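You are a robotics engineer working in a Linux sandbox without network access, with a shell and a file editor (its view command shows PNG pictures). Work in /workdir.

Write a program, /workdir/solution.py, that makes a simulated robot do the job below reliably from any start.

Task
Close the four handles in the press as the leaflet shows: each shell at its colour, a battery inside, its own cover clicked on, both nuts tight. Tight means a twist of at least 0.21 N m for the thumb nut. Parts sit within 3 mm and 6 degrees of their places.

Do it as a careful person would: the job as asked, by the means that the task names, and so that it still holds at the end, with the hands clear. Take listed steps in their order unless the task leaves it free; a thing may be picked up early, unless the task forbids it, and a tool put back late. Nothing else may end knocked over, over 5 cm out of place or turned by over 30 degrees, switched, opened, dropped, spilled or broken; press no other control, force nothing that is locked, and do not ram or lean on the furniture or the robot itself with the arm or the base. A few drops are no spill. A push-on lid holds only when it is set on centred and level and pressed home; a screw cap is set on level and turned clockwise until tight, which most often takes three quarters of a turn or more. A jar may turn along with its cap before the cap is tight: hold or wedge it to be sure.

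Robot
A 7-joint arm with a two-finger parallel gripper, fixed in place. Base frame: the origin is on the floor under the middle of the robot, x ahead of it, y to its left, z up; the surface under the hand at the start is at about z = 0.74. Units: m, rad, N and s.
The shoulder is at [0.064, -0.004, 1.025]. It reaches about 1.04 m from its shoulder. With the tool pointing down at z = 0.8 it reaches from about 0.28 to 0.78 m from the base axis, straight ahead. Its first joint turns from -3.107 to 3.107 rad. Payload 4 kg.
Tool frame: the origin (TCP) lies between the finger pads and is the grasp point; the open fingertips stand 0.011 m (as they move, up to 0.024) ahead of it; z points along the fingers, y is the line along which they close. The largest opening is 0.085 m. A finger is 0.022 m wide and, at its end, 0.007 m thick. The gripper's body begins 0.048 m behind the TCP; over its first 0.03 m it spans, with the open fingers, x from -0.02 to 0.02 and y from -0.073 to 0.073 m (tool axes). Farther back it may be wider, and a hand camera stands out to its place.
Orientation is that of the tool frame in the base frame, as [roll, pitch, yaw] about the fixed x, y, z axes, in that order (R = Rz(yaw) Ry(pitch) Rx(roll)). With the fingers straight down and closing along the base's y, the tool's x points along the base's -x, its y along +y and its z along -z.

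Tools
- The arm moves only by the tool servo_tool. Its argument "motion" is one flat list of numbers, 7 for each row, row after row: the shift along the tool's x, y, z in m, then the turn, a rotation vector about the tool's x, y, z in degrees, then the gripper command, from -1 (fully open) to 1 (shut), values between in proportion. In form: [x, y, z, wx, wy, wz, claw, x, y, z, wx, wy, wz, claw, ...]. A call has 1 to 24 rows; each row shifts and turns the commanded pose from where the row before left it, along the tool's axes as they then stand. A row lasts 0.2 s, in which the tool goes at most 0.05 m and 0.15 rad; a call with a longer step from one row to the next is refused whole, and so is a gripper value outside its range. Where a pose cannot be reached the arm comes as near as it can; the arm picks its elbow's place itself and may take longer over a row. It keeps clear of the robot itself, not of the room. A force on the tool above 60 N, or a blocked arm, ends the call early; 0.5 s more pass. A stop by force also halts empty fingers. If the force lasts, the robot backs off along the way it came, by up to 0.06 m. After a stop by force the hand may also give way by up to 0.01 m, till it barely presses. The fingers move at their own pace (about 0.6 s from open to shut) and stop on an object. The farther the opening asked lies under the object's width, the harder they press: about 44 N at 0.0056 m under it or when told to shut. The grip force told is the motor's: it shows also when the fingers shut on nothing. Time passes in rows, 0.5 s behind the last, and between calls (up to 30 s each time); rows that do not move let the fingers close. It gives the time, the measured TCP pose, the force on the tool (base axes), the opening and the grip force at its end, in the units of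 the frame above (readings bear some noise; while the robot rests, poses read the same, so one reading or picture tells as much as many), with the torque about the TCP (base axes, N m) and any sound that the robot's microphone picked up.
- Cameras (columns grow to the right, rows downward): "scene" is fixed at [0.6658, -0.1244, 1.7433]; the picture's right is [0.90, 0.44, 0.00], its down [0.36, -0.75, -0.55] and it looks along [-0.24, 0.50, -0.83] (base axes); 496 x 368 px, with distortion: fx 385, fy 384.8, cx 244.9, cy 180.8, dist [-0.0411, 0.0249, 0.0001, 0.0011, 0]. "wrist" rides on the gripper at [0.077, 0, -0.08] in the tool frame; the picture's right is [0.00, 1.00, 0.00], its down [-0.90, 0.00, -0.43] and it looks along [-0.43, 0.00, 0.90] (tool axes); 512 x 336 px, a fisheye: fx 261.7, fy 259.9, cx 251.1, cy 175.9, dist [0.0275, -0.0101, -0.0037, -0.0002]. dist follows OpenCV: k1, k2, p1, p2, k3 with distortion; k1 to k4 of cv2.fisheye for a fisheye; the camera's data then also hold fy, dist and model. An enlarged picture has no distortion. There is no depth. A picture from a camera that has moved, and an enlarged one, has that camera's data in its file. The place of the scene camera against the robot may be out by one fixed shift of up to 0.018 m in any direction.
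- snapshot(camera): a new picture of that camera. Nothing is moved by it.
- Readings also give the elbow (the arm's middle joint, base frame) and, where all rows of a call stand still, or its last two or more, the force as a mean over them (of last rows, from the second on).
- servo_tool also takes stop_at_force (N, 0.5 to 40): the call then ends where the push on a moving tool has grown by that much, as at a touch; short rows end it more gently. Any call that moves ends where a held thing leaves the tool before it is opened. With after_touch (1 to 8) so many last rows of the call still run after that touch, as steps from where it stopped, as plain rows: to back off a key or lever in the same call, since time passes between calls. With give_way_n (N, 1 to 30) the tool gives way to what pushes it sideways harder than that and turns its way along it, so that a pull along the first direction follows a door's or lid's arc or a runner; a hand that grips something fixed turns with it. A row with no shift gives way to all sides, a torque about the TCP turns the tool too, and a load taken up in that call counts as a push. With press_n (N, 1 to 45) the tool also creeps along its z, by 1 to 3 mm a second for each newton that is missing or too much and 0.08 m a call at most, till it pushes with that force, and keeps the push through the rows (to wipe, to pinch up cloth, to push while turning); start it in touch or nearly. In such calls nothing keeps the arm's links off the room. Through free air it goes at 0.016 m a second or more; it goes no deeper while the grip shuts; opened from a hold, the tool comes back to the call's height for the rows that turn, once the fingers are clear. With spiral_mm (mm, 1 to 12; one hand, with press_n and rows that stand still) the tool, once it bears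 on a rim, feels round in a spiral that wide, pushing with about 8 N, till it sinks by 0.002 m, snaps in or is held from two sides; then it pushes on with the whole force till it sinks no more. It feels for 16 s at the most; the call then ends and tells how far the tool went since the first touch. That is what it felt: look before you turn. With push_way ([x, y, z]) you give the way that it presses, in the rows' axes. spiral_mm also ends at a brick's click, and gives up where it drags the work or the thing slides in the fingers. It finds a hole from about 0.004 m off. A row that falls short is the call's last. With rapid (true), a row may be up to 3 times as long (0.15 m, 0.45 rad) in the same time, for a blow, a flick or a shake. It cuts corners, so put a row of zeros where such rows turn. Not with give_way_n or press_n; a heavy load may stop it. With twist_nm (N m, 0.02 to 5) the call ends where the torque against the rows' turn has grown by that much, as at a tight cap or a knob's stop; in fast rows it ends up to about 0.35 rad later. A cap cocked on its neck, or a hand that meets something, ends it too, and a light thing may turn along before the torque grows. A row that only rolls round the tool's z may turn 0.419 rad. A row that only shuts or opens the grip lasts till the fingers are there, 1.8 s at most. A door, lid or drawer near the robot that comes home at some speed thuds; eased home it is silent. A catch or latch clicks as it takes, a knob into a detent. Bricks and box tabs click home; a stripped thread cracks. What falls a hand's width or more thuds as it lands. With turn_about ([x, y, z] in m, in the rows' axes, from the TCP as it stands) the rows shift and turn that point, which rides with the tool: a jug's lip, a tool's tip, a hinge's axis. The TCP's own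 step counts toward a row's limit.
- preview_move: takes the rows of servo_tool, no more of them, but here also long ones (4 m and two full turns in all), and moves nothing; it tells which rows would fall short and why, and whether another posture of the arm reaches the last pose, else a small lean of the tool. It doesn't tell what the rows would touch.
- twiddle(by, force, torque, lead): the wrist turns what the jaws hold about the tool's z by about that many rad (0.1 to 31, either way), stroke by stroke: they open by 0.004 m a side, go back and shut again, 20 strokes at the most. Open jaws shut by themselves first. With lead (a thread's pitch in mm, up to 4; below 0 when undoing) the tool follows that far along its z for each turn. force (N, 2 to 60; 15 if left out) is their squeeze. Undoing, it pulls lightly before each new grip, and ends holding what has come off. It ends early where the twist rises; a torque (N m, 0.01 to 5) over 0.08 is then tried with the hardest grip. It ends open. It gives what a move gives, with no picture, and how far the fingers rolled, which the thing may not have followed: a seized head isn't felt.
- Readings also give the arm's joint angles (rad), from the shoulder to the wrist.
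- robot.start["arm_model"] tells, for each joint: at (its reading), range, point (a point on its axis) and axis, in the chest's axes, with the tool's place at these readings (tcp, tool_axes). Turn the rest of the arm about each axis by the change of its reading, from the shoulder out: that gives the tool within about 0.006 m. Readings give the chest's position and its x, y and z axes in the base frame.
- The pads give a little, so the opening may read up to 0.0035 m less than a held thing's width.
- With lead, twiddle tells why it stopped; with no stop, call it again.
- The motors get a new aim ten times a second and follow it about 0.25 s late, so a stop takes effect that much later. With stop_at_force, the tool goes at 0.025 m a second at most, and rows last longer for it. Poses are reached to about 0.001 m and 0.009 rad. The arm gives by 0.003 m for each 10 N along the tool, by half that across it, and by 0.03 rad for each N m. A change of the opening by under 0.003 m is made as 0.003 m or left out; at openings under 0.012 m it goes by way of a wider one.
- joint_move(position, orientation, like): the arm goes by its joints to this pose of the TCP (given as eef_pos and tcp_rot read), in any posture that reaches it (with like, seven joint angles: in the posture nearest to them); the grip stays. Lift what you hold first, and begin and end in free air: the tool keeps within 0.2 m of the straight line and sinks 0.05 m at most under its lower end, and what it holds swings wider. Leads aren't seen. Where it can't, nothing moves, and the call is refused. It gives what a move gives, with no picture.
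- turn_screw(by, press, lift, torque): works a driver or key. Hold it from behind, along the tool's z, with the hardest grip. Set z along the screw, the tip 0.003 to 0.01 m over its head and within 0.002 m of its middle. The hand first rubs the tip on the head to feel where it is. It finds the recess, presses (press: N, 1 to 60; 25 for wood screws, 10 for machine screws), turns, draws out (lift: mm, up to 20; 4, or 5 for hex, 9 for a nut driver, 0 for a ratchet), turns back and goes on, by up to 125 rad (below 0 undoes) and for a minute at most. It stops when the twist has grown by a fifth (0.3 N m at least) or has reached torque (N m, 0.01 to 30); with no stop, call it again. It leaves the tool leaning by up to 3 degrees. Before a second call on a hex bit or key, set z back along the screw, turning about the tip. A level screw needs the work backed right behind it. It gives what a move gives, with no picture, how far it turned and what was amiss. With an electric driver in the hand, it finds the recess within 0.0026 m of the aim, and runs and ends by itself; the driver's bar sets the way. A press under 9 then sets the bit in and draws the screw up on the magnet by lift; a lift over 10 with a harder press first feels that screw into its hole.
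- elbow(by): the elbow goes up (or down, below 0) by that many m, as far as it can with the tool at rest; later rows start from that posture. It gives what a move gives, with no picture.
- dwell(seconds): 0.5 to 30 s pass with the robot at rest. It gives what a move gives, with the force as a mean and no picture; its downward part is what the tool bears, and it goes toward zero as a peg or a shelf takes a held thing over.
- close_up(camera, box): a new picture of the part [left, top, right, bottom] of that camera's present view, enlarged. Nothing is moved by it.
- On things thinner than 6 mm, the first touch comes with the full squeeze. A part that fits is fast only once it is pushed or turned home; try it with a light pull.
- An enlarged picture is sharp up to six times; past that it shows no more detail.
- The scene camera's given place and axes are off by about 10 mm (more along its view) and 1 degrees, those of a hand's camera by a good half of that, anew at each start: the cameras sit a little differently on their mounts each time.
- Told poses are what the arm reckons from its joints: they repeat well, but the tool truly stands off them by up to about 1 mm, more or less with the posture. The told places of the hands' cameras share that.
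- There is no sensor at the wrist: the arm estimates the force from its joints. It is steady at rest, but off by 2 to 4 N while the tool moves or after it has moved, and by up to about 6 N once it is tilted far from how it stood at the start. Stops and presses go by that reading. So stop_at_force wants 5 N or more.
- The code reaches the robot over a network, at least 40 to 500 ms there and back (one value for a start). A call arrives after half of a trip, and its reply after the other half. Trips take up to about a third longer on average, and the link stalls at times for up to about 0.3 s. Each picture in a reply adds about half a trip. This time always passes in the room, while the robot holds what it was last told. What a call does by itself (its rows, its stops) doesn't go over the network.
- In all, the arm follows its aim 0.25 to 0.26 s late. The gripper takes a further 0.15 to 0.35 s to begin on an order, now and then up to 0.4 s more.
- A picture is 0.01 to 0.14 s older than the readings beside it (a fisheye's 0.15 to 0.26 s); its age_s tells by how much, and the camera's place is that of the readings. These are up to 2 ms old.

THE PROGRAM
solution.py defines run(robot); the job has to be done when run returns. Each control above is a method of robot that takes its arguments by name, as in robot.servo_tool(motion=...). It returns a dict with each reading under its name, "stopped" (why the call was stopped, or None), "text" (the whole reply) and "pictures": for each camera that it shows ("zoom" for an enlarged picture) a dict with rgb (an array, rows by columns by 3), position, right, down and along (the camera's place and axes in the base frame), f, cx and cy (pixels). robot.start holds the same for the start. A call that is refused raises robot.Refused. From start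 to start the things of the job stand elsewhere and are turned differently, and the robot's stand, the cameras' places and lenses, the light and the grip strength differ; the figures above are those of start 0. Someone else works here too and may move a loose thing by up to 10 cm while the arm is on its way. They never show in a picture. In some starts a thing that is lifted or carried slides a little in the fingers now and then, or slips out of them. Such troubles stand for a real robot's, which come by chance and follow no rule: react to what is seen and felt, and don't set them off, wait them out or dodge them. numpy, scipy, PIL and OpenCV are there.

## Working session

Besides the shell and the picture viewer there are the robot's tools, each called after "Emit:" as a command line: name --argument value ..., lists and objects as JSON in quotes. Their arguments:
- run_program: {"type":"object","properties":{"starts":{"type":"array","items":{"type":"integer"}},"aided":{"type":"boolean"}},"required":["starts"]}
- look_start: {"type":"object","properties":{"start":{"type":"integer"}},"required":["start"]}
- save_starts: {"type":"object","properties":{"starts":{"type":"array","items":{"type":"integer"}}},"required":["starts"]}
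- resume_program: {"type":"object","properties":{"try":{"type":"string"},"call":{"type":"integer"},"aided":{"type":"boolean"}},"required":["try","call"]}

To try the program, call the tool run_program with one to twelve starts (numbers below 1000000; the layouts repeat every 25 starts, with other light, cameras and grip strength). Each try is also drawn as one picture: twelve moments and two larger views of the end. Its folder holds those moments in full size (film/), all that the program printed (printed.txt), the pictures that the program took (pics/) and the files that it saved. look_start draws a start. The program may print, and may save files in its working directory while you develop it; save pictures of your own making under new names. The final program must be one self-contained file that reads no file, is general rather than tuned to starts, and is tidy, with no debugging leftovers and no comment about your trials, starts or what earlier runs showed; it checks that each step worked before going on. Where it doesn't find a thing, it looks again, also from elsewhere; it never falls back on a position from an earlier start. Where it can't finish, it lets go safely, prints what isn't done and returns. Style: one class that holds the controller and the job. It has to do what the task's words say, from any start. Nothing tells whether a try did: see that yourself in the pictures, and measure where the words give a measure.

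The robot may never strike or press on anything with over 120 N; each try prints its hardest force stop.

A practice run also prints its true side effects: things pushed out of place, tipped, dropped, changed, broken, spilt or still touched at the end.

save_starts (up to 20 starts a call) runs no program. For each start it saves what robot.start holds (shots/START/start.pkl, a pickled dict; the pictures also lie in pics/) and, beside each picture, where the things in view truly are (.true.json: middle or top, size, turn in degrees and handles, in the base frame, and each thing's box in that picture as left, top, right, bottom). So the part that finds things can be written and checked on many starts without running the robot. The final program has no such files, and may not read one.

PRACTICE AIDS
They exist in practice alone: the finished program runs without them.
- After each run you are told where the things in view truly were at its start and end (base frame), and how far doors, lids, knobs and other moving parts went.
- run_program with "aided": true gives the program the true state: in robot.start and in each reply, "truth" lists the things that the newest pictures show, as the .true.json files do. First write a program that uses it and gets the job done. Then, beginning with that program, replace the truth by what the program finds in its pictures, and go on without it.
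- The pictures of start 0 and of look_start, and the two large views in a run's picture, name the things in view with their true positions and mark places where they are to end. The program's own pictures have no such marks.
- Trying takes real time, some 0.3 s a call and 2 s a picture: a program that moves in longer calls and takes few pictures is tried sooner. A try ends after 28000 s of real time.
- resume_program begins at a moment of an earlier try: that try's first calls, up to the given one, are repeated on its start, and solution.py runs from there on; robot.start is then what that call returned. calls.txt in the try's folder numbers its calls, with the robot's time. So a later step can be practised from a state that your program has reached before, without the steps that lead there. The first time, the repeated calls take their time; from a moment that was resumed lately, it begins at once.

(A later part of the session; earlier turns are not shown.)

View /workdir/my/m.png

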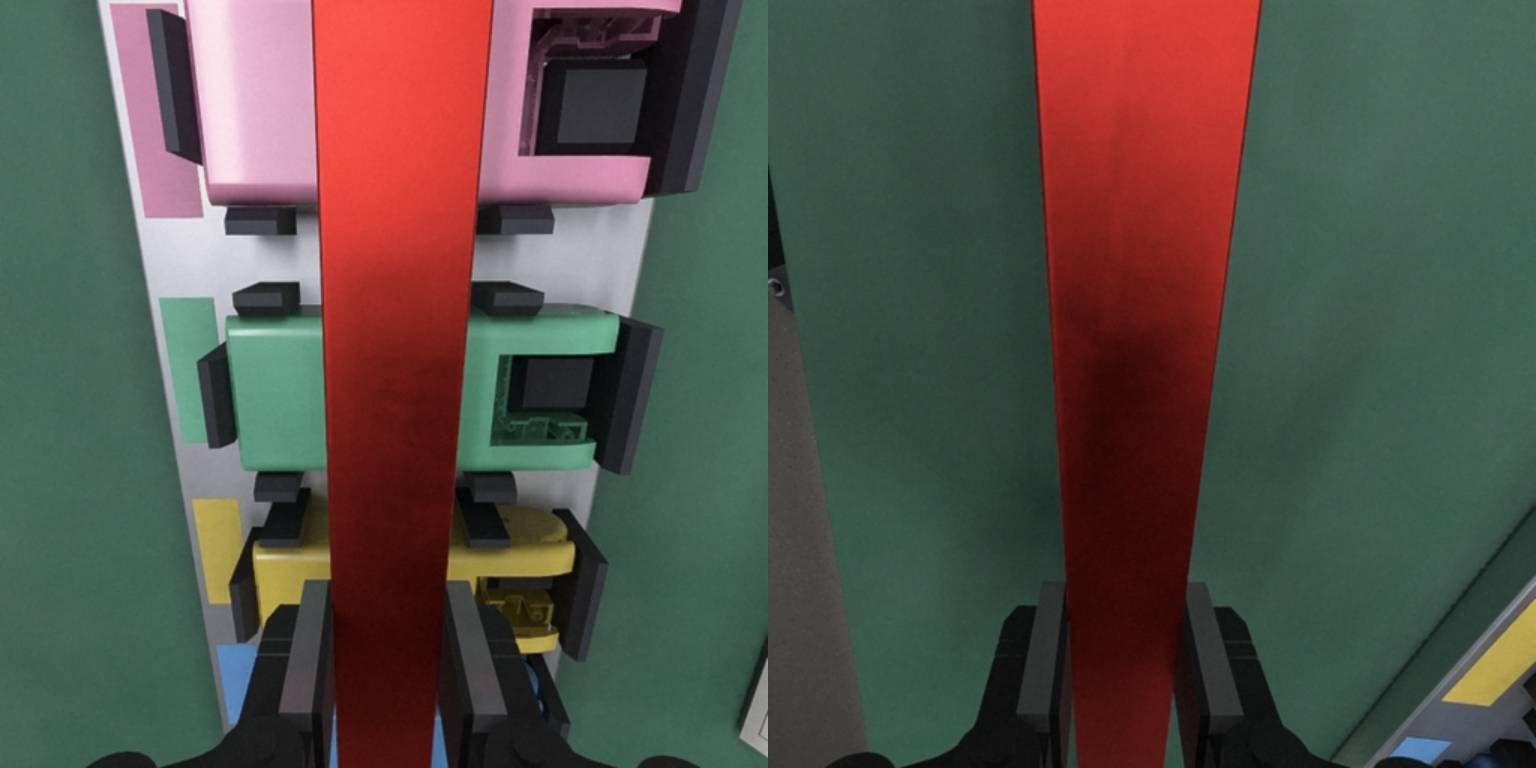

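Emit:
run_program --starts '[1,3,4,5,6,7,8,9]'

```text
start 1: the program ran to its end; ended at 807 s after 468 calls; force stops 0; side effects: none; picture: runs/011_start1/film.png
truly, at the start (base frame, m): pink handle shell middle [0.252, 0.599, 0.754], turned 29.0 degrees; battery pack middle [0.248, 0.421, 0.752], turned -26.0 degrees; green handle shell middle [0.165, 0.488, 0.754], turned -77.0 degrees; battery pack middle [0.324, 0.382, 0.752], turned 53.0 degrees; yellow handle shell middle [0.253, 0.735, 0.754], turned 62.0 degrees; battery pack middle [0.383, 0.324, 0.752], turned 47.0 degrees; blue handle shell middle [0.077, 0.662, 0.754], turned 166.0 degrees; battery pack middle [0.455, 0.217, 0.752], turned -59.0 degrees; clamp bar middle [0.19, 0.344, 0.748], turned -43.0 degrees; pink handle cover middle [0.597, 0.126, 0.756], turned 43.0 degrees; green handle cover middle [0.702, 0.224, 0.756], turned 43.0 degrees; yellow handle cover middle [0.545, 0.182, 0.756], turned 43.0 degrees; blue handle cover middle [0.65, 0.28, 0.756], turned 43.0 degrees; thumb nut middle [0.141, 0.763, 0.748], turned -151.0 degrees; thumb nut middle [0.609, 0.008, 0.748], turned 14.0 degrees
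truly, at the end (base frame, m): pink handle shell middle [0.381, 0.487, 0.767], turned 45.0 degrees; green handle shell middle [0.43, 0.437, 0.767], turned 45.0 degrees; yellow handle shell middle [0.48, 0.388, 0.767], turned 45.0 degrees; blue handle shell middle [0.529, 0.338, 0.767], turned 45.0 degrees; clamp bar middle [0.254, 0.426, 0.748], turned -75.0 degrees; pink handle cover middle [0.38, 0.486, 0.784], turned 45.0 degrees; green handle cover middle [0.429, 0.436, 0.784], turned 45.0 degrees; yellow handle cover middle [0.479, 0.387, 0.784], turned 45.0 degrees; blue handle cover middle [0.528, 0.337, 0.784], turned 45.0 degrees; thumb nut middle [0.141, 0.763, 0.748], turned -151.0 degrees; thumb nut middle [0.609, 0.008, 0.748], turned 14.0 degrees; cover rest middle [0.625, 0.204, 0.746], turned -47.0 degrees; leaflet middle [0.564, 0.629, 0.873], turned -50.0 degrees
Stopped, as a bar could not be put in its place. Not done: 1 x bar, 2 x nut

start 3: the program ran to its end; ended at 724 s after 336 calls; force stops 0; side effects: none; picture: runs/011_start3/film.png
truly, at the start (base frame, m): pink handle shell middle [0.375, 0.588, 0.754], turned -96.0 degrees; battery pack middle [0.184, 0.43, 0.752], turned -134.0 degrees; green handle shell middle [0.281, 0.484, 0.754], turned 12.0 degrees; battery pack middle [0.504, 0.286, 0.752], turned -41.0 degrees; yellow handle shell middle [0.257, 0.657, 0.754], turned 8.0 degrees; battery pack middle [0.376, 0.321, 0.752], turned -60.0 degrees; blue handle shell middle [0.126, 0.555, 0.754], turned -137.0 degrees; battery pack middle [0.545, 0.082, 0.752], turned 145.0 degrees; clamp bar middle [0.371, 0.241, 0.748], turned -42.0 degrees; pink handle cover middle [0.674, 0.121, 0.756],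 turned 41.0 degrees; green handle cover middle [0.782, 0.216, 0.756], turned 41.0 degrees; yellow handle cover middle [0.623, 0.178, 0.756], turned 41.0 degrees; blue handle cover middle [0.732, 0.273, 0.756], turned 41.0 degrees; thumb nut middle [0.195, 0.79, 0.748], turned 48.0 degrees; thumb nut middle [0.863, 0.132, 0.748], turned 16.0 degrees
truly, at the end (base frame, m): pink handle shell middle [0.451, 0.487, 0.767], turned 45.0 degrees; green handle shell middle [0.501, 0.438, 0.767], turned 45.0 degrees; yellow handle shell middle [0.551, 0.388, 0.767], turned 45.0 degrees; blue handle shell middle [0.6, 0.338, 0.767], turned 45.0 degrees; clamp bar middle [0.39, 0.269, 0.751], turned 110.0 degrees; pink handle cover middle [0.45, 0.486, 0.784], turned 45.0 degrees; green handle cover middle [0.5, 0.437, 0.784], turned 45.0 degrees; yellow handle cover middle [0.55, 0.387, 0.784], turned 45.0 degrees; blue handle cover middle [0.599, 0.337, 0.784], turned 45.0 degrees; thumb nut middle [0.195, 0.79, 0.748], turned 48.0 degrees; thumb nut middle [0.863, 0.132, 0.748], turned 16.0 degrees; cover rest middle [0.704, 0.198, 0.746], turned -49.0 degrees; leaflet middle [0.726, 0.566, 0.873], turned -38.0 degrees
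Stopped, as a bar was not found. Not done: 1 x bar, 2 x nut

start 4: the program ran to its end; ended at 1030 s after 373 calls; force stops 0; side effects: none; picture: runs/011_start4/film.png
truly, at the start (base frame, m): pink handle shell middle [0.321, 0.664, 0.754], turned 29.0 degrees; battery pack middle [0.071, 0.457, 0.752], turned -75.0 degrees; green handle shell middle [0.159, 0.564, 0.754], turned 45.0 degrees; battery pack middle [0.5, 0.521, 0.752], turned -89.0 degrees; yellow handle shell middle [0.198, 0.725, 0.754], turned -91.0 degrees; battery pack middle [0.443, 0.155, 0.752], turned 69.0 degrees; blue handle shell middle [0.031, 0.686, 0.754], turned -146.0 degrees; battery pack middle [0.562, 0.013, 0.752], turned 136.0 degrees; clamp bar middle [0.277, 0.327, 0.748], turned -36.0 degrees; pink handle cover middle [0.588, 0.177, 0.756], turned 46.0 degrees; green handle cover middle [0.687, 0.28, 0.756], turned 46.0 degrees; yellow handle cover middle [0.533, 0.229, 0.756], turned 46.0 degrees; blue handle cover middle [0.633, 0.333, 0.756], turned 46.0 degrees; thumb nut middle [0.091, 0.758, 0.748], turned -131.0 degrees; thumb nut middle [0.68, 0.037, 0.748], turned 44.0 degrees
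truly, at the end (base frame, m): pink handle shell middle [0.345, 0.522, 0.767], turned 45.0 degrees; green handle shell middle [0.395, 0.473, 0.767], turned 45.0 degrees; yellow handle shell middle [0.444, 0.423, 0.767], turned 45.0 degrees; blue handle shell middle [0.494, 0.374, 0.767], turned 45.0 degrees; clamp bar middle [0.411, 0.439, 0.796], turned -45.0 degrees; pink handle cover middle [0.344, 0.521, 0.784], turned 45.0 degrees; green handle cover middle [0.395, 0.472, 0.784], turned 45.0 degrees; yellow handle cover middle [0.443, 0.422, 0.784], turned 45.0 degrees; blue handle cover middle [0.493, 0.373, 0.784], turned 45.0 degrees; thumb nut middle [0.299, 0.551, 0.813], turned -157.0 degrees; thumb nut middle [0.523, 0.327, 0.813], turned 55.0 degrees; cover rest middle [0.611, 0.256, 0.746], turned -44.0 degrees; leaflet middle [0.615, 0.631, 0.873], turned -45.0 degrees
Done: four handles are closed and clamped, and both nuts are tight.

start 5: the program ran to its end; ended at 1251 s after 356 calls; force stops 0; side effects: none; picture: runs/011_start5/film.png
truly, at the start (base frame, m): pink handle shell middle [0.332, 0.556, 0.754], turned -17.0 degrees; battery pack middle [0.289, 0.377, 0.752], turned 47.0 degrees; green handle shell middle [0.243, 0.43, 0.754], turned 30.0 degrees; battery pack middle [0.352, 0.327, 0.752], turned 44.0 degrees; yellow handle shell middle [0.184, 0.598, 0.754], turned -57.0 degrees; battery pack middle [0.417, 0.246, 0.752], turned 17.0 degrees; blue handle shell middle [0.149, 0.48, 0.754], turned 54.0 degrees; battery pack middle [0.513, 0.179, 0.752], turned 29.0 degrees; clamp bar middle [0.307, 0.237, 0.748], turned -46.0 degrees; pink handle cover middle [0.594, 0.023, 0.756], turned 43.0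 degrees; green handle cover middle [0.699, 0.122, 0.756], turned 43.0 degrees; yellow handle cover middle [0.542, 0.078, 0.756], turned 43.0 degrees; blue handle cover middle [0.646, 0.177, 0.756], turned 43.0 degrees; thumb nut middle [0.062, 0.549, 0.748], turned 76.0 degrees; thumb nut middle [0.768, 0.041, 0.748], turned -101.0 degrees
truly, at the end (base frame, m): 
Stopped, as a nut would not screw down. Not done: 1 x nut

start 6: the program ran to its end; ended at 1400 s after 897 calls; force stops 0; side effects: none; picture: runs/011_start6/film.png
truly, at the start (base frame, m): pink handle shell middle [0.303, 0.492, 0.754], turned 34.0 degrees; battery pack middle [0.064, 0.606, 0.752], turned 161.0 degrees; green handle shell middle [0.251, 0.349, 0.754], turned 174.0 degrees; battery pack middle [0.332, 0.265, 0.752], turned 58.0 degrees; yellow handle shell middle [0.226, 0.629, 0.754], turned 17.0 degrees; battery pack middle [0.414, 0.212, 0.752], turned -69.0 degrees; blue handle shell middle [0.08, 0.476, 0.754], turned 60.0 degrees; battery pack middle [0.477, 0.13, 0.752], turned -36.0 degrees; clamp bar middle [0.349, 0.132, 0.748], turned -44.0 degrees; pink handle cover middle [0.603, 0.011, 0.756], turned 49.0 degrees; green handle cover middle [0.697, 0.12, 0.756], turned 49.0 degrees; yellow handle cover middle [0.546, 0.06, 0.756], turned 49.0 degrees; blue handle cover middle [0.639, 0.169, 0.756], turned 49.0 degrees; thumb nut middle [0.315, 0.686, 0.748], turned -178.0 degrees; thumb nut middle [0.805, 0.03, 0.748], turned -57.0 degrees; leaflet middle [0.586, 0.536, 0.873], turned -34.0 degrees
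truly, at the end (base frame, m): pink handle shell middle [0.38, 0.416, 0.768], turned 45.0 degrees; battery pack middle [0.263, 0.442, 0.752], turned 47.0 degrees; green handle shell middle [0.43, 0.366, 0.768], turned 45.0 degrees; battery pack middle [0.515, 0.253, 0.768], turned 45.0 degrees; yellow handle shell middle [0.48, 0.317, 0.768], turned 45.0 degrees; battery pack middle [0.403, 0.204, 0.752], turned -155.0 degrees; blue handle shell middle [0.529, 0.267, 0.768], turned 45.0 degrees; battery pack middle [0.47, 0.306, 0.768], turned 47.0 degrees; clamp bar middle [0.349, 0.132, 0.748], turned -44.0 degrees; pink handle cover middle [0.603, 0.011, 0.756], turned 49.0 degrees; green handle cover middle [0.697, 0.12, 0.756], turned 49.0 degrees; yellow handle cover middle [0.546, 0.06, 0.756], turned 49.0 degrees; blue handle cover middle [0.639, 0.169, 0.756], turned 49.0 degrees; thumb nut middle [0.315, 0.686, 0.748], turned -178.0 degrees; thumb nut middle [0.805, 0.03, 0.748], turned -57.0 degrees; cover rest middle [0.622, 0.091, 0.746], turned -41.0 degrees
Stopped, as a battery could not be put in its place. Not done: 3 x battery, 4 x cover, 1 x bar, 2 x nut

start 7: the program ran to its end; ended at 986 s after 335 calls; force stops 0; side effects: none; picture: runs/011_start7/film.png
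truly, at the start (base frame, m): pink handle shell middle [0.224, 0.624, 0.754], turned -142.0 degrees; battery pack middle [0.158, 0.438, 0.752], turned 46.0 degrees; green handle shell middle [0.117, 0.535, 0.754], turned -18.0 degrees; battery pack middle [0.257, 0.358, 0.752], turned -12.0 degrees; yellow handle shell middle [0.134, 0.776, 0.754], turned -155.0 degrees; battery pack middle [0.356, 0.266, 0.752], turned -118.0 degrees; blue handle shell middle [0.007, 0.579, 0.754], turned 58.0 degrees; battery pack middle [0.356, 0.096, 0.752], turned 48.0 degrees; clamp bar middle [0.184, 0.313, 0.748], turned -40.0 degrees; pink handle cover middle [0.497, 0.114, 0.756], turned 49.0 degrees; green handle cover middle [0.591, 0.223, 0.756], turned 49.0 degrees; yellow handle cover middle [0.44, 0.164, 0.756], turned 49.0 degrees; blue handle cover middle [0.534, 0.273, 0.756], turned 49.0 degrees; thumb nut middle [0.071, 0.678, 0.748], turned 55.0 degrees; thumb nut middle [0.605, 0.076, 0.748], turned 12.0 degrees; cover rest middle [0.516, 0.195, 0.746], turned -41.0 degrees
truly, at the end (base frame, m): pink handle shell middle [0.275, 0.522, 0.767], turned 45.0 degrees; green handle shell middle [0.324, 0.473, 0.767], turned 45.0 degrees; yellow handle shell middle [0.374, 0.424, 0.767], turned 45.0 degrees; blue handle shell middle [0.424, 0.373, 0.767], turned 45.0 degrees; clamp bar middle [0.34, 0.439, 0.796], turned -45.0 degrees; pink handle cover middle [0.274, 0.522, 0.784], turned 45.0 degrees; green handle cover middle [0.323, 0.472, 0.784], turned 45.0 degrees; yellow handle cover middle [0.373, 0.423, 0.784], turned 45.0 degrees; blue handle cover middle [0.423, 0.372, 0.784], turned 45.0 degrees; thumb nut middle [0.452, 0.327, 0.813], turned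 -14.0 degrees; thumb nut middle [0.228, 0.551, 0.813], turned 53.0 degrees; cover rest middle [0.516, 0.195, 0.746], turned -41.0 degrees; leaflet middle [0.512, 0.589, 0.873], turned -45.0 degrees
Done: four handles are closed and clamped, and both nuts are tight.

start 8: the program ran to its end; ended at 1324 s after 951 calls; force stops 0; side effects: none; picture: runs/011_start8/film.png
truly, at the start (base frame, m): pink handle shell middle [0.261, 0.629, 0.754], turned 135.0 degrees; battery pack middle [0.297, 0.407, 0.752], turned 56.0 degrees; green handle shell middle [0.231, 0.501, 0.754], turned 110.0 degrees; battery pack middle [0.357, 0.348, 0.752], turned -146.0 degrees; yellow handle shell middle [0.24, 0.758, 0.754], turned 145.0 degrees; battery pack middle [0.414, 0.281, 0.752], turned 101.0 degrees; blue handle shell middle [0.101, 0.528, 0.754], turned 46.0 degrees; battery pack middle [0.677, 0.055, 0.752], turned 100.0 degrees; clamp bar middle [0.28, 0.274, 0.748], turned -50.0 degrees; pink handle cover middle [0.54, 0.097, 0.756], turned 38.0 degrees; green handle cover middle [0.654, 0.185, 0.756], turned 38.0 degrees; yellow handle cover middle [0.494, 0.157, 0.756], turned 38.0 degrees; blue handle cover middle [0.608, 0.245, 0.756], turned 38.0 degrees; thumb nut middle [0.098, 0.647, 0.748], turned 177.0 degrees; thumb nut middle [0.822, 0.154, 0.748], turned 60.0 degrees; cover rest middle [0.575, 0.172, 0.746], turned -52.0 degrees
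truly, at the end (base frame, m): pink handle shell middle [0.381, 0.486, 0.768], turned 45.0 degrees; battery pack middle [0.517, 0.326, 0.768], turned 45.0 degrees; green handle shell middle [0.43, 0.437, 0.768], turned 45.0 degrees; battery pack middle [0.469, 0.377, 0.768], turned -133.0 degrees; yellow handle shell middle [0.48, 0.388, 0.768], turned 45.0 degrees; battery pack middle [0.403, 0.276, 0.752], turned 45.0 degrees; blue handle shell middle [0.529, 0.338, 0.768], turned 45.0 degrees; battery pack middle [0.677, 0.055, 0.752], turned 100.0 degrees; clamp bar middle [0.28, 0.274, 0.748], turned -50.0 degrees; pink handle cover middle [0.54, 0.097, 0.756], turned 38.0 degrees; green handle cover middle [0.654, 0.185, 0.756], turned 38.0 degrees; yellow handle cover middle [0.494, 0.157, 0.756], turned 38.0 degrees; blue handle cover middle [0.608, 0.245, 0.756], turned 38.0 degrees; thumb nut middle [0.098, 0.647, 0.748], turned 177.0 degrees; thumb nut middle [0.822, 0.154, 0.748], turned 60.0 degrees; cover rest middle [0.575, 0.172, 0.746], turned -52.0 degrees
Stopped, as a battery could not be put in its place. Not done: 3 x battery, 4 x cover, 1 x bar, 2 x nut

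start 9: the program ran to its end; ended at 149 s after 67 calls; force stops 0; side effects: none; picture: runs/011_start9/film.png
truly, at the start (base frame, m): pink handle shell middle [0.222, 0.622, 0.754], turned -135.0 degrees; battery pack middle [0.211, 0.467, 0.752], turned 46.0 degrees; green handle shell middle [0.118, 0.563, 0.754], turned 107.0 degrees; battery pack middle [0.265, 0.397, 0.752], turned 38.0 degrees; yellow handle shell middle [0.262, 0.822, 0.754], turned -155.0 degrees; battery pack middle [0.492, 0.533, 0.752], turned 131.0 degrees; blue handle shell middle [0.074, 0.697, 0.754], turned 28.0 degrees; battery pack middle [0.338, 0.329, 0.752], turned -41.0 degrees; clamp bar middle [0.267, 0.291, 0.748], turned -44.0 degrees; pink handle cover middle [0.524, 0.207, 0.756], turned 43.0 degrees; green handle cover middle [0.629, 0.306, 0.756], turned 43.0 degrees; yellow handle cover middle [0.472, 0.263, 0.756], turned 43.0 degrees; blue handle cover middle [0.577, 0.361, 0.756], turned 43.0 degrees; thumb nut middle [0.16, 0.86, 0.748], turned 15.0 degrees; thumb nut middle [0.721, 0.225, 0.748], turned -147.0 degrees; cover rest middle [0.551, 0.285, 0.746], turned -47.0 degrees
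truly, at the end (base frame, m): pink handle shell middle [0.31, 0.557, 0.768], turned 45.0 degrees; battery pack middle [0.211, 0.467, 0.752], turned 46.0 degrees; green handle shell middle [0.359, 0.508, 0.768], turned 45.0 degrees; battery pack middle [0.265, 0.397, 0.752], turned 38.0 degrees; yellow handle shell middle [0.262, 0.822, 0.754], turned -155.0 degrees; battery pack middle [0.492, 0.533, 0.752], turned 131.0 degrees; blue handle shell middle [0.458, 0.409, 0.768], turned 45.0 degrees; battery pack middle [0.338, 0.329, 0.752], turned -41.0 degrees; clamp bar middle [0.267, 0.291, 0.748], turned -44.0 degrees; pink handle cover middle [0.524, 0.207, 0.756], turned 43.0 degrees; green handle cover middle [0.629, 0.306, 0.756], turned 43.0 degrees; yellow handle cover middle [0.472, 0.263, 0.756], turned 43.0 degrees; blue handle cover middle [0.577, 0.361, 0.756], turned 43.0 degrees; thumb nut middle [0.16, 0.86, 0.748], turned 15.0 degrees; thumb nut middle [0.721, 0.225, 0.748], turned -147.0 degrees; cover rest middle [0.551, 0.285, 0.746], turned -47.0 degrees
Stopped, as no hold was found on a shell. Not done: 1 x shell, 4 x battery, 4 x cover, 1 x bar, 2 x nut
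```

```bash
cd /workdir; cat > my/lg <<'EOF'
#!/bin/sh
# lg run from to [grep pattern]
awk -v a=$2 -v b=$3 '$1>=a && $1<=b' /workdir/runs/$1/log.txt | grep -v '< plan\|snapshot\|close_up\|> take\|< take plan\|release\|home_in\|> sits\|< fit_one' | grep -e "${4:-.}" | sed 's/stopped=stopped in row [0-9]*: the force on the tool changed.*/TOUCH/; s/  */ /g' | cut -c1-${W:-190}
EOF
chmod +x my/lg; for s in 1 3; do echo == $s; n=$(grep -m1 'fit_one plan(<red' runs/011_start$s/log.txt | awk '{print $1}'); my/lg 011_start$s $n $((n+24)); done
```

```text
== 1
 236 425.4 . servo 6 [ -1.8 105.6 114.5 -0.2 0.4 0.2] w=0.0 F=[0.4 1.3 0.3] q3=0.06 q7=-0.17
 236 425.4 < click True (0.0s)
 236 425.4 > fit_one plan(<red bar loose [-226.9 138.1 -13.6 0. 0. 92.4]> hold=[ 0. 0. 28.9 -0. 0. 0. ] h=5 open=42 goal=True cost=0.4)
 237 429.2 . servo 16 [-229.6 219.1 75.2 -0.2 -0.1 92.1] w=56.1 F=[-1.4 0.8 0.1] q3=-0.39 q7=0.69
 238 429.2 observe (1.0s) {'shell': 0, 'battery': 0, 'cover': 0, 'bar': 1, 'nut': 1}
 239 432.1 . servo 6 [-227.6 138.6 73.9 -0.2 -0.1 92.1] w=56.1 F=[-0.6 0.2 0.7] q3=-0.38 q7=0.87
 240 433.6 . servo 3 [-227.6 138.6 74. -0.2 -0.1 91.6] w=42.0 F=[-0.8 0.5 1. ] q3=-0.37 q7=0.86
 241 435.0 . servo 4 [-227.9 139.2 34.3 -0.1 -0.1 91.6] w=42.0 F=[-0.3 0. 1.1] q3=-0.31 q7=0.81
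 242 436.4 . servo 3 {'stop_at_force': 12} [-227.6 139. 14.1 -0.1 -0.1 91.6] w=42.0 F=[0.7 1.1 1.8] q3=-0.28 q7=0.78
 243 438.2 . servo 3 [-227.7 138.9 14. -0.1 -0.1 91.7] w=22.0 F=[0. 0.3 1.5] q3=-0.28 q7=0.78
 244 439.6 . servo 4 [-227.7 138.8 48.7 -0.1 -0.1 91.6] w=22.0 F=[-0.7 1.8 -2.2] q3=-0.34 q7=0.82
 244 439.6 > insert [-4. 0. 34. 0. 0. 90.]
 245 442.3 . servo 10 [-4.1 1. 98.8 0.1 -0.1 89.8] w=22.0 F=[-1.3 0.3 -2.4] q3=-0.38 q7=1.32
 246 442.3 in_hand True change [-0. 0.1 0.3 -0. 0.2 0.2] vs plan [-1.2 0.1 1.2 -0. 0.2 0.2] share=1.00 shown=0.28 (0.0s)
 246 442.3 press_shift [ 0.1 -0.1 0.5 0. 0. 0. ]
 247 444.1 . servo 5 [-4.3 1.5 86.7 0.1 -0.1 89.8] w=22.0 F=[-0.7 0.2 -4.1] q3=-0.37 q7=1.31
 248 445.3 . servo 3 [-4.2 1.4 86.9 0.1 -0.1 89.8] w=22.0 F=[-0.6 0.2 -4.2] q3=-0.37 q7=1.31
 249 446.5 . servo 3 [-3.2 0.8 87.2 -0.1 -0.4 89.5] w=22.0 F=[-0.1 1.4 -3.6] q3=-0.38 q7=1.31
 250 447.7 . servo 3 [-4.2 1. 87.1 -0.1 -0.4 89.5] w=22.0 F=[ 0.8 1.7 -2.7] q3=-0.38 q7=1.31
 251 448.9 . servo 3 [-4. 0.8 87.6 0.3 -0. 90. ] w=22.0 F=[ 0. 0.4 -2.6] q3=-0.38 q7=1.32
 252 454.3 . servo 24 [-4.2 1.6 78.8 0.3 0. 89.9] w=22.0 F=[ 0.1 1.8 -2.1] q3=-0.37 q7=1.31
 253 455.6 . servo 3 {'stop_at_force': 11} [-4. 1.4 75.4 0.1 0. 90. ] w=22.0 F=[-1.5 1.1 -0.4] q3=-0.37 q7=1.31 TOUCH
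 254 457.0 . servo 4 [-4.1 1.6 99.1 0.1 0. 90. ] w=22.0 F=[-1.2 1.4 -3.6] q3=-0.38 q7=1.32
 254 457.0 < insert False (0.2s)
 254 457.0 > set_aside
 254 457.0 < free_spot [-125. 150. -13.6 0. 0. 60. ] (0.3s)
 255 459.8 . servo 9 [-125. 151.1 38.6 -0.2 -0. 60. ] w=22.0 F=[-0.4 0.3 -2.3] q3=-0.22 q7=0.48
 256 459.8 in_hand True change [-0. -0.2 -2.4 0.1 0.1 -0.3] vs plan [-1.2 -0.2 -1.2 0. 0.3 -0. ] share=1.00 shown=0.30 (0.0s)
 257 460.9 . servo 2 [-124.8 151. 36. -0.2 -0. 60. ] w=22.0 F=[-0.2 -0.5 -2.3] q3=-0.22 q7=0.48
 258 462.5 . servo 3 {'stop_at_force': 7} [-124.8 151.6 14. -0.2 -0. 60. ] w=22.0 F=[-0.5 0.8 1.8] q3=-0.21 q7=0.47
 259 464.5 . servo 3 [-125. 151.5 14.1 -0.3 -0. 60. ] w=34.3 F=[ 0.3 0.2 -0.3] q3=-0.21 q7=0.47
 260 466.4 . servo 6 [-124.8 151.2 57.3 -0.3 -0. 60. ] w=34.3 F=[-1.2 0.6 0.1] q3=-0.24 q7=0.49
 260 466.4 < set_aside None (0.5s)
 260 466.4 > fit_one plan(<red bar loose [-125. 150. -13.6 0. 0. 60. ]> hold=[ 0. 0. 28.9 -0. 0. 0. ] h=5 open=42 goal=True cost=0.1)
== 3
 259 553.3 . servo 6 [ -1.8 34.9 121.3 0.2 0.1 0.4] w=0.0 F=[-0.9 0.5 0.5] q3=-0.12 q7=-0.04
 259 553.3 < click True (0.0s)
 259 553.3 > fit_one plan(<red bar loose [-222. -12.4 -13.6 0. 0. 92.7]> hold=[ -0. -0. 28.9 -0. -0. 180. ] h=5 open=42 goal=True cost=0.5)
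 260 557.3 . servo 15 [-217.9 -91.6 76.2 0.4 -0.1 -87.5] w=55.9 F=[0.1 0. 0.3] q3=0.26 q7=-1.00
 261 557.3 observe (1.2s) {'shell': 0, 'battery': 0, 'cover': 0, 'bar': 1, 'nut': 2}
 262 560.7 . servo 6 [-221.8 -10.9 74.8 0.1 0. -87.6] w=55.9 F=[0.1 1.7 0. ] q3=0.26 q7=-1.19
 263 562.5 . servo 3 [-221.9 -10.9 74.8 0.1 0. -87.6] w=42.1 F=[0. 1.7 0.1] q3=0.26 q7=-1.19
 264 564.1 . servo 4 [-222.4 -11.4 35.3 -0. 0. -87.6] w=42.1 F=[-1.2 0.6 0.9] q3=0.23 q7=-1.15
 265 565.7 . servo 3 {'stop_at_force': 12} [-221.9 -11.5 15.4 -0. 0.1 -87.6] w=42.1 F=[-2. 0.9 1.5] q3=0.20 q7=-1.13
 266 567.5 . servo 3 [-221.7 -11.5 15.7 -0. 0.1 -87.6] w=22.1 F=[-1.9 -0.3 1.6] q3=0.20 q7=-1.13
 267 569.1 . servo 4 [-221.9 -11.6 50.2 -0. 0. -87.6] w=22.1 F=[-1.4 1.7 -3.6] q3=0.24 q7=-1.16
 267 569.1 > insert [-4. 0. 34. 0. 0. 90.]
 268 571.7 . servo 9 [ -3.6 0.7 101.2 0.1 0.1 -90. ] w=22.1 F=[-3. 1.4 -2.7] q3=0.29 q7=-1.36
 269 571.7 in_hand True change [-0. 0.3 0.3 -0. 0.2 0.1] vs plan [-0.1 0.3 -0.6 -0. 0.2 0.1] share=0.99 shown=0.33 (0.0s)
 269 571.7 press_shift [-0.3 0.2 0.2 0. 0. -0. ]
 270 574.0 . servo 5 [ -3.6 0.5 89.5 0.1 0.1 -90. ] w=22.1 F=[ 0.7 2.1 -1.1] q3=0.28 q7=-1.35
 271 575.3 . servo 3 [ -3.6 0.5 88.8 0.1 0.1 -90. ] w=22.1 F=[ 0.5 2.3 -1.5] q3=0.28 q7=-1.35
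 272 576.7 . servo 3 [ -4.1 -0.3 88.7 -0.3 0.4 -90.5] w=22.1 F=[-1.2 2.2 -2.2] q3=0.28 q7=-1.36
 273 578.1 . servo 3 [ -4.1 -0.2 89. 0.1 0.1 -90. ] w=22.1 F=[-1.1 1.6 -2.3] q3=0.28 q7=-1.35
 274 579.5 . servo 3 [ -3.6 0.6 88.7 0.1 0.1 -90. ] w=22.1 F=[-1.4 1.6 -3. ] q3=0.28 q7=-1.35
 275 585.1 . servo 24 [ -3.2 0.1 79.2 0.1 0.1 -90. ] w=22.1 F=[-1.9 0.1 -2.9] q3=0.28 q7=-1.35
 276 586.6 . servo 3 {'stop_at_force': 11} [ -3.2 -0.2 76.4 0.1 0.1 -90. ] w=22.1 F=[-3. 0.4 -3.2] q3=0.28 q7=-1.35 TOUCH
 277 588.2 . servo 4 [ -3. 0.2 101.3 0.1 -0. -90. ] w=22.1 F=[-1.2 1.4 -1.8] q3=0.28 q7=-1.36
 277 588.2 < insert False (0.2s)
 277 588.2 > set_aside
 277 588.2 < free_spot [-185. -15. -13.6 0. 0. -100. ] (0.3s)
 278 594.1 . servo 24 [-186. -14.7 41.4 0.4 0.1 79.5] w=22.1 F=[ 0.6 2.5 -3.6] q3=-0.44 q7=1.09
 279 595.1 . servo 1 [-185.7 -14.6 41.8 0.3 0.1 79.5] w=22.1 F=[ 0.9 2.5 -3.8] q3=-0.44 q7=1.09
 280 595.1 in_hand True change [ 0. -0.2 -7. 0. -0.1 -0.1] vs plan [-0.1 0.1 -7.6 -0. 0. 0. ] share=1.00 shown=0.37 (0.0s)
 281 596.8 . servo 2 [-185.2 -15.3 44.4 0.3 0.1 79.5] w=22.1 F=[ 0.7 0.1 -3.3] q3=-0.45 q7=1.10
 282 598.5 . servo 3 {'stop_at_force': 7} [-185.2 -14.5 19.6 0.3 0.2 79.5] w=22.1 F=[ 0.5 0.3 -3. ] q3=-0.41 q7=1.07
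 283 600.5 . servo 3 [-185.4 -14.4 19.6 0.3 0.1 80. ] w=34.5 F=[ 0.2 1. -0.4] q3=-0.41 q7=1.07
```

```bash
cd /workdir; for s in 6 8; do echo == $s; my/lg 011_start$s 1 260 'fit_one plan(<black\|inspect batt\|< insert\|forget\|NOT' | head -36; done; echo == 5; my/lg 011_start5 1 400 'twidd\|inspect nut\|elbow'
```

```text
== 6
 25 75.7 < insert True (0.2s)
 44 113.9 < insert True (0.2s)
 59 144.7 < insert True (0.2s)
 73 172.5 < insert True (0.2s)
 76 176.1 > fit_one plan(<black battery loose [-133. 32.9 -13.6 0. 0. 13.1]> hold=[ 0. 0. 34.5 -0. 0. 0. ] h=12 open=58 goal=True cost=0.0)
 90 199.8 < insert True (0.2s)
 93 203.4 inspect battery [-2.2 -0.2 0.1 0. -0.2 0.1] share=1.00 shown=1.00 (0.1s)
 93 203.4 > fit_one plan(<black battery loose [-125.4 -165.6 -13.6 0. 0. 98.2]> hold=[ -0. -0. 34.5 -0. -0. 180. ] h=12 open=58 goal=True cost=0.2)
 109 232.3 < insert True (0.2s)
 112 235.7 inspect battery [-2.3 0.8 -0.2 0. 4.5 1. ] share=0.82 shown=1.00 (0.1s)
 112 235.7 > fit_one plan(<black battery loose [-80.5 462.6 -13.6 0. 0. 117. ]> hold=[ 0. 0. 34.5 -0. 0. 0. ] h=12 open=58 goal=True cost=0.4)
 153 298.7 < insert False (0.6s)
 159 309.8 > fit_one plan(<black battery loose [-80. 450. -13.6 0. 0. 40. ]> hold=[ 0. 0. 34.5 -0. 0. 0. ] h=12 open=58 goal=True cost=0.0)
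 194 363.2 < insert False (0.6s)
 200 374.2 > fit_one plan(<black battery loose [-80. 450. -13.6 0. 0. 40. ]> hold=[ 0. 0. 34.5 -0. 0. 0. ] h=12 open=58 goal=True cost=0.0)
 239 431.7 < insert False (0.6s)
 245 442.7 > fit_one plan(<black battery loose [-80. 450. -13.6 0. 0. 40. ]> hold=[ 0. 0. 34.5 -0. 0. 0. ] h=12 open=58 goal=True cost=0.0)
== 8
 29 78.0 < insert True (0.2s)
 42 102.5 < insert True (0.2s)
 55 128.7 < insert True (0.2s)
 85 183.0 < insert True (0.2s)
 88 186.7 > fit_one plan(<black battery loose [-107.1 108.6 -13.6 0. 0. 10.5]> hold=[ 0. 0. 34.5 -0. 0. 0. ] h=12 open=58 goal=True cost=0.0)
 99 205.7 < insert True (0.1s)
 102 209.0 inspect battery [ 0.2 -0.3 0.1 -0. 0.1 0. ] share=1.00 shown=1.00 (0.1s)
 102 209.0 > fit_one plan(<black battery loose [-106. 23.4 -13.6 0. 0. -11.5]> hold=[ 0. 0. 34.5 -0. 0. 0. ] h=12 open=58 goal=True cost=0.0)
 116 230.7 < insert True (0.1s)
 119 233.8 inspect battery [-3. -0.2 0.2 -0.1 -0. 0.2] share=1.00 shown=1.00 (0.1s)
 119 233.8 > fit_one plan(<black battery loose [-113.8 -64.3 -13.6 0. 0. 55.8]> hold=[ 0. 0. 34.5 -0. 0. 0. ] h=12 open=58 goal=True cost=0.3)
 161 290.7 < insert False (0.6s)
 167 299.1 > fit_one plan(<black battery loose [-125. -60. -13.6 0. 0. 0. ]> hold=[ 0. 0. 34.5 -0. 0. 0. ] h=12 open=58 goal=True cost=0.0)
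 200 342.7 < insert False (0.6s)
 206 351.1 > fit_one plan(<black battery loose [-125. -60. -13.6 0. 0. 0. ]> hold=[ 0. 0. 34.5 -0. 0. 0. ] h=12 open=58 goal=True cost=0.0)
 241 397.2 < insert False (0.6s)
 247 405.4 > fit_one plan(<black battery loose [-125. -60. -13.6 0. 0. 0. ]> hold=[ 0. 0. 34.5 -0. 0. 0. ] h=12 open=58 goal=True cost=0.0)
== 5
 237 450.9 . elbow {'by': 0.3} [-217.9 109.9 75.5 0.1 0.1 88.4] w=56.4 F=[-0.8 2.1 -0.2] q3=-0.39 q7=1.02 out of reach, approached as far as the arm can=row 1
 297 622.4 . twidd {'by': 31, 'force': 15, 'torque': 0.32, 'lead': 1.25} [ -4.2 -158.2 79.4 -0.3 -0.9 154.1] w=48.1 F=[ 0. -1.5 0.1] q3=0.68 q7=-2.87 fingers rolled=15.882 strokes=6
 301 631.5 inspect nut [ 0. 0. 1. 0. 0. -0.] share=0.90 shown=1.00 (0.0s)
 304 699.7 . twidd {'by': 31, 'force': 15, 'torque': 0.32, 'lead': 1.25} [ -4.7 -158. 79.2 0.5 0.4 155.2] w=47.1 F=[-1. -2.7 -0.5] q3=0.69 q7=-2.85 fingers rolled=15.882 strokes=6
 308 708.9 inspect nut [ 0. 0.1 1. 0. 0. -0. ] share=0.90 shown=1.00 (0.1s)
 311 776.5 . twidd {'by': 31, 'force': 15, 'torque': 0.32, 'lead': 1.25} [ -4.6 -158.4 78.6 -0.3 0.3 154.9] w=47.1 F=[-0.6 -0.1 1.1] q3=0.68 q7=-2.85 fingers rolled=15.882 strokes=6
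 315 785.6 inspect nut [ 0.1 -0.2 0.8 0. 0. -0. ] share=0.90 shown=1.00 (0.1s)
 318 854.3 . twidd {'by': 31, 'force': 15, 'torque': 0.32, 'lead': 1.25} [ -3.9 -157.6 78.2 -0.2 0.6 154.7] w=47.7 F=[-0.6 0.8 -0.1] q3=0.68 q7=-2.85 fingers rolled=15.882 strokes=6
 322 863.4 inspect nut [-0.4 0.7 -0.3 0. 0. -0. ] share=0.85 shown=1.00 (0.1s)
 325 932.6 . twidd {'by': 31, 'force': 15, 'torque': 0.32, 'lead': 1.25} [ -3.9 -158.3 77.5 0.1 0. 154.6] w=47.1 F=[-1.3 -1.1 1. ] q3=0.68 q7=-2.86 fingers rolled=15.882 strokes=6
 329 941.7 inspect nut [0. 0.1 1.1 0. 0. 0. ] share=0.90 shown=1.00 (0.0s)
 332 1010.2 . twidd {'by': 31, 'force': 15, 'torque': 0.32, 'lead': 1.25} [ -3.6 -157.4 79.3 0.1 0.5 154.3] w=47.7 F=[-1.1 0.3 0.2] q3=0.69 q7=-2.86 fingers rolled=15.882 strokes=6
 336 1019.3 inspect nut [ 0.2 0.8 0.6 0. 0. -0. ] share=0.90 shown=1.00 (0.1s)
 339 1087.3 . twidd {'by': 31, 'force': 15, 'torque': 0.32, 'lead': 1.25} [ -4.6 -157.4 78.2 0. 0.3 154.8] w=47.7 F=[ 0. -0.8 -0.9] q3=0.68 q7=-2.86 fingers rolled=15.882 strokes=6
 343 1096.4 inspect nut [ 0. 0.6 0.6 0. 0. -0. ] share=0.90 shown=1.00 (0.0s)
 346 1164.2 . twidd {'by': 31, 'force': 15, 'torque': 0.32, 'lead': 1.25} [ -3.6 -158.4 78.4 0.3 0.5 154.9] w=47.1 F=[-1.7 -0.3 -0.2] q3=0.69 q7=-2.85 fingers rolled=15.882 strokes=6
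 350 1173.3 inspect nut [ 0.1 -0.2 -0.3 0. 0. -0. ] share=0.90 shown=1.00 (0.0s)
 353 1241.8 . twidd {'by': 31, 'force': 15, 'torque': 0.32, 'lead': 1.25} [ -3.8 -158.3 77. -0.2 -0.3 155. ] w=47.7 F=[-0.1 0.4 0.9] q3=0.68 q7=-2.85 fingers rolled=15.882 strokes=6
```

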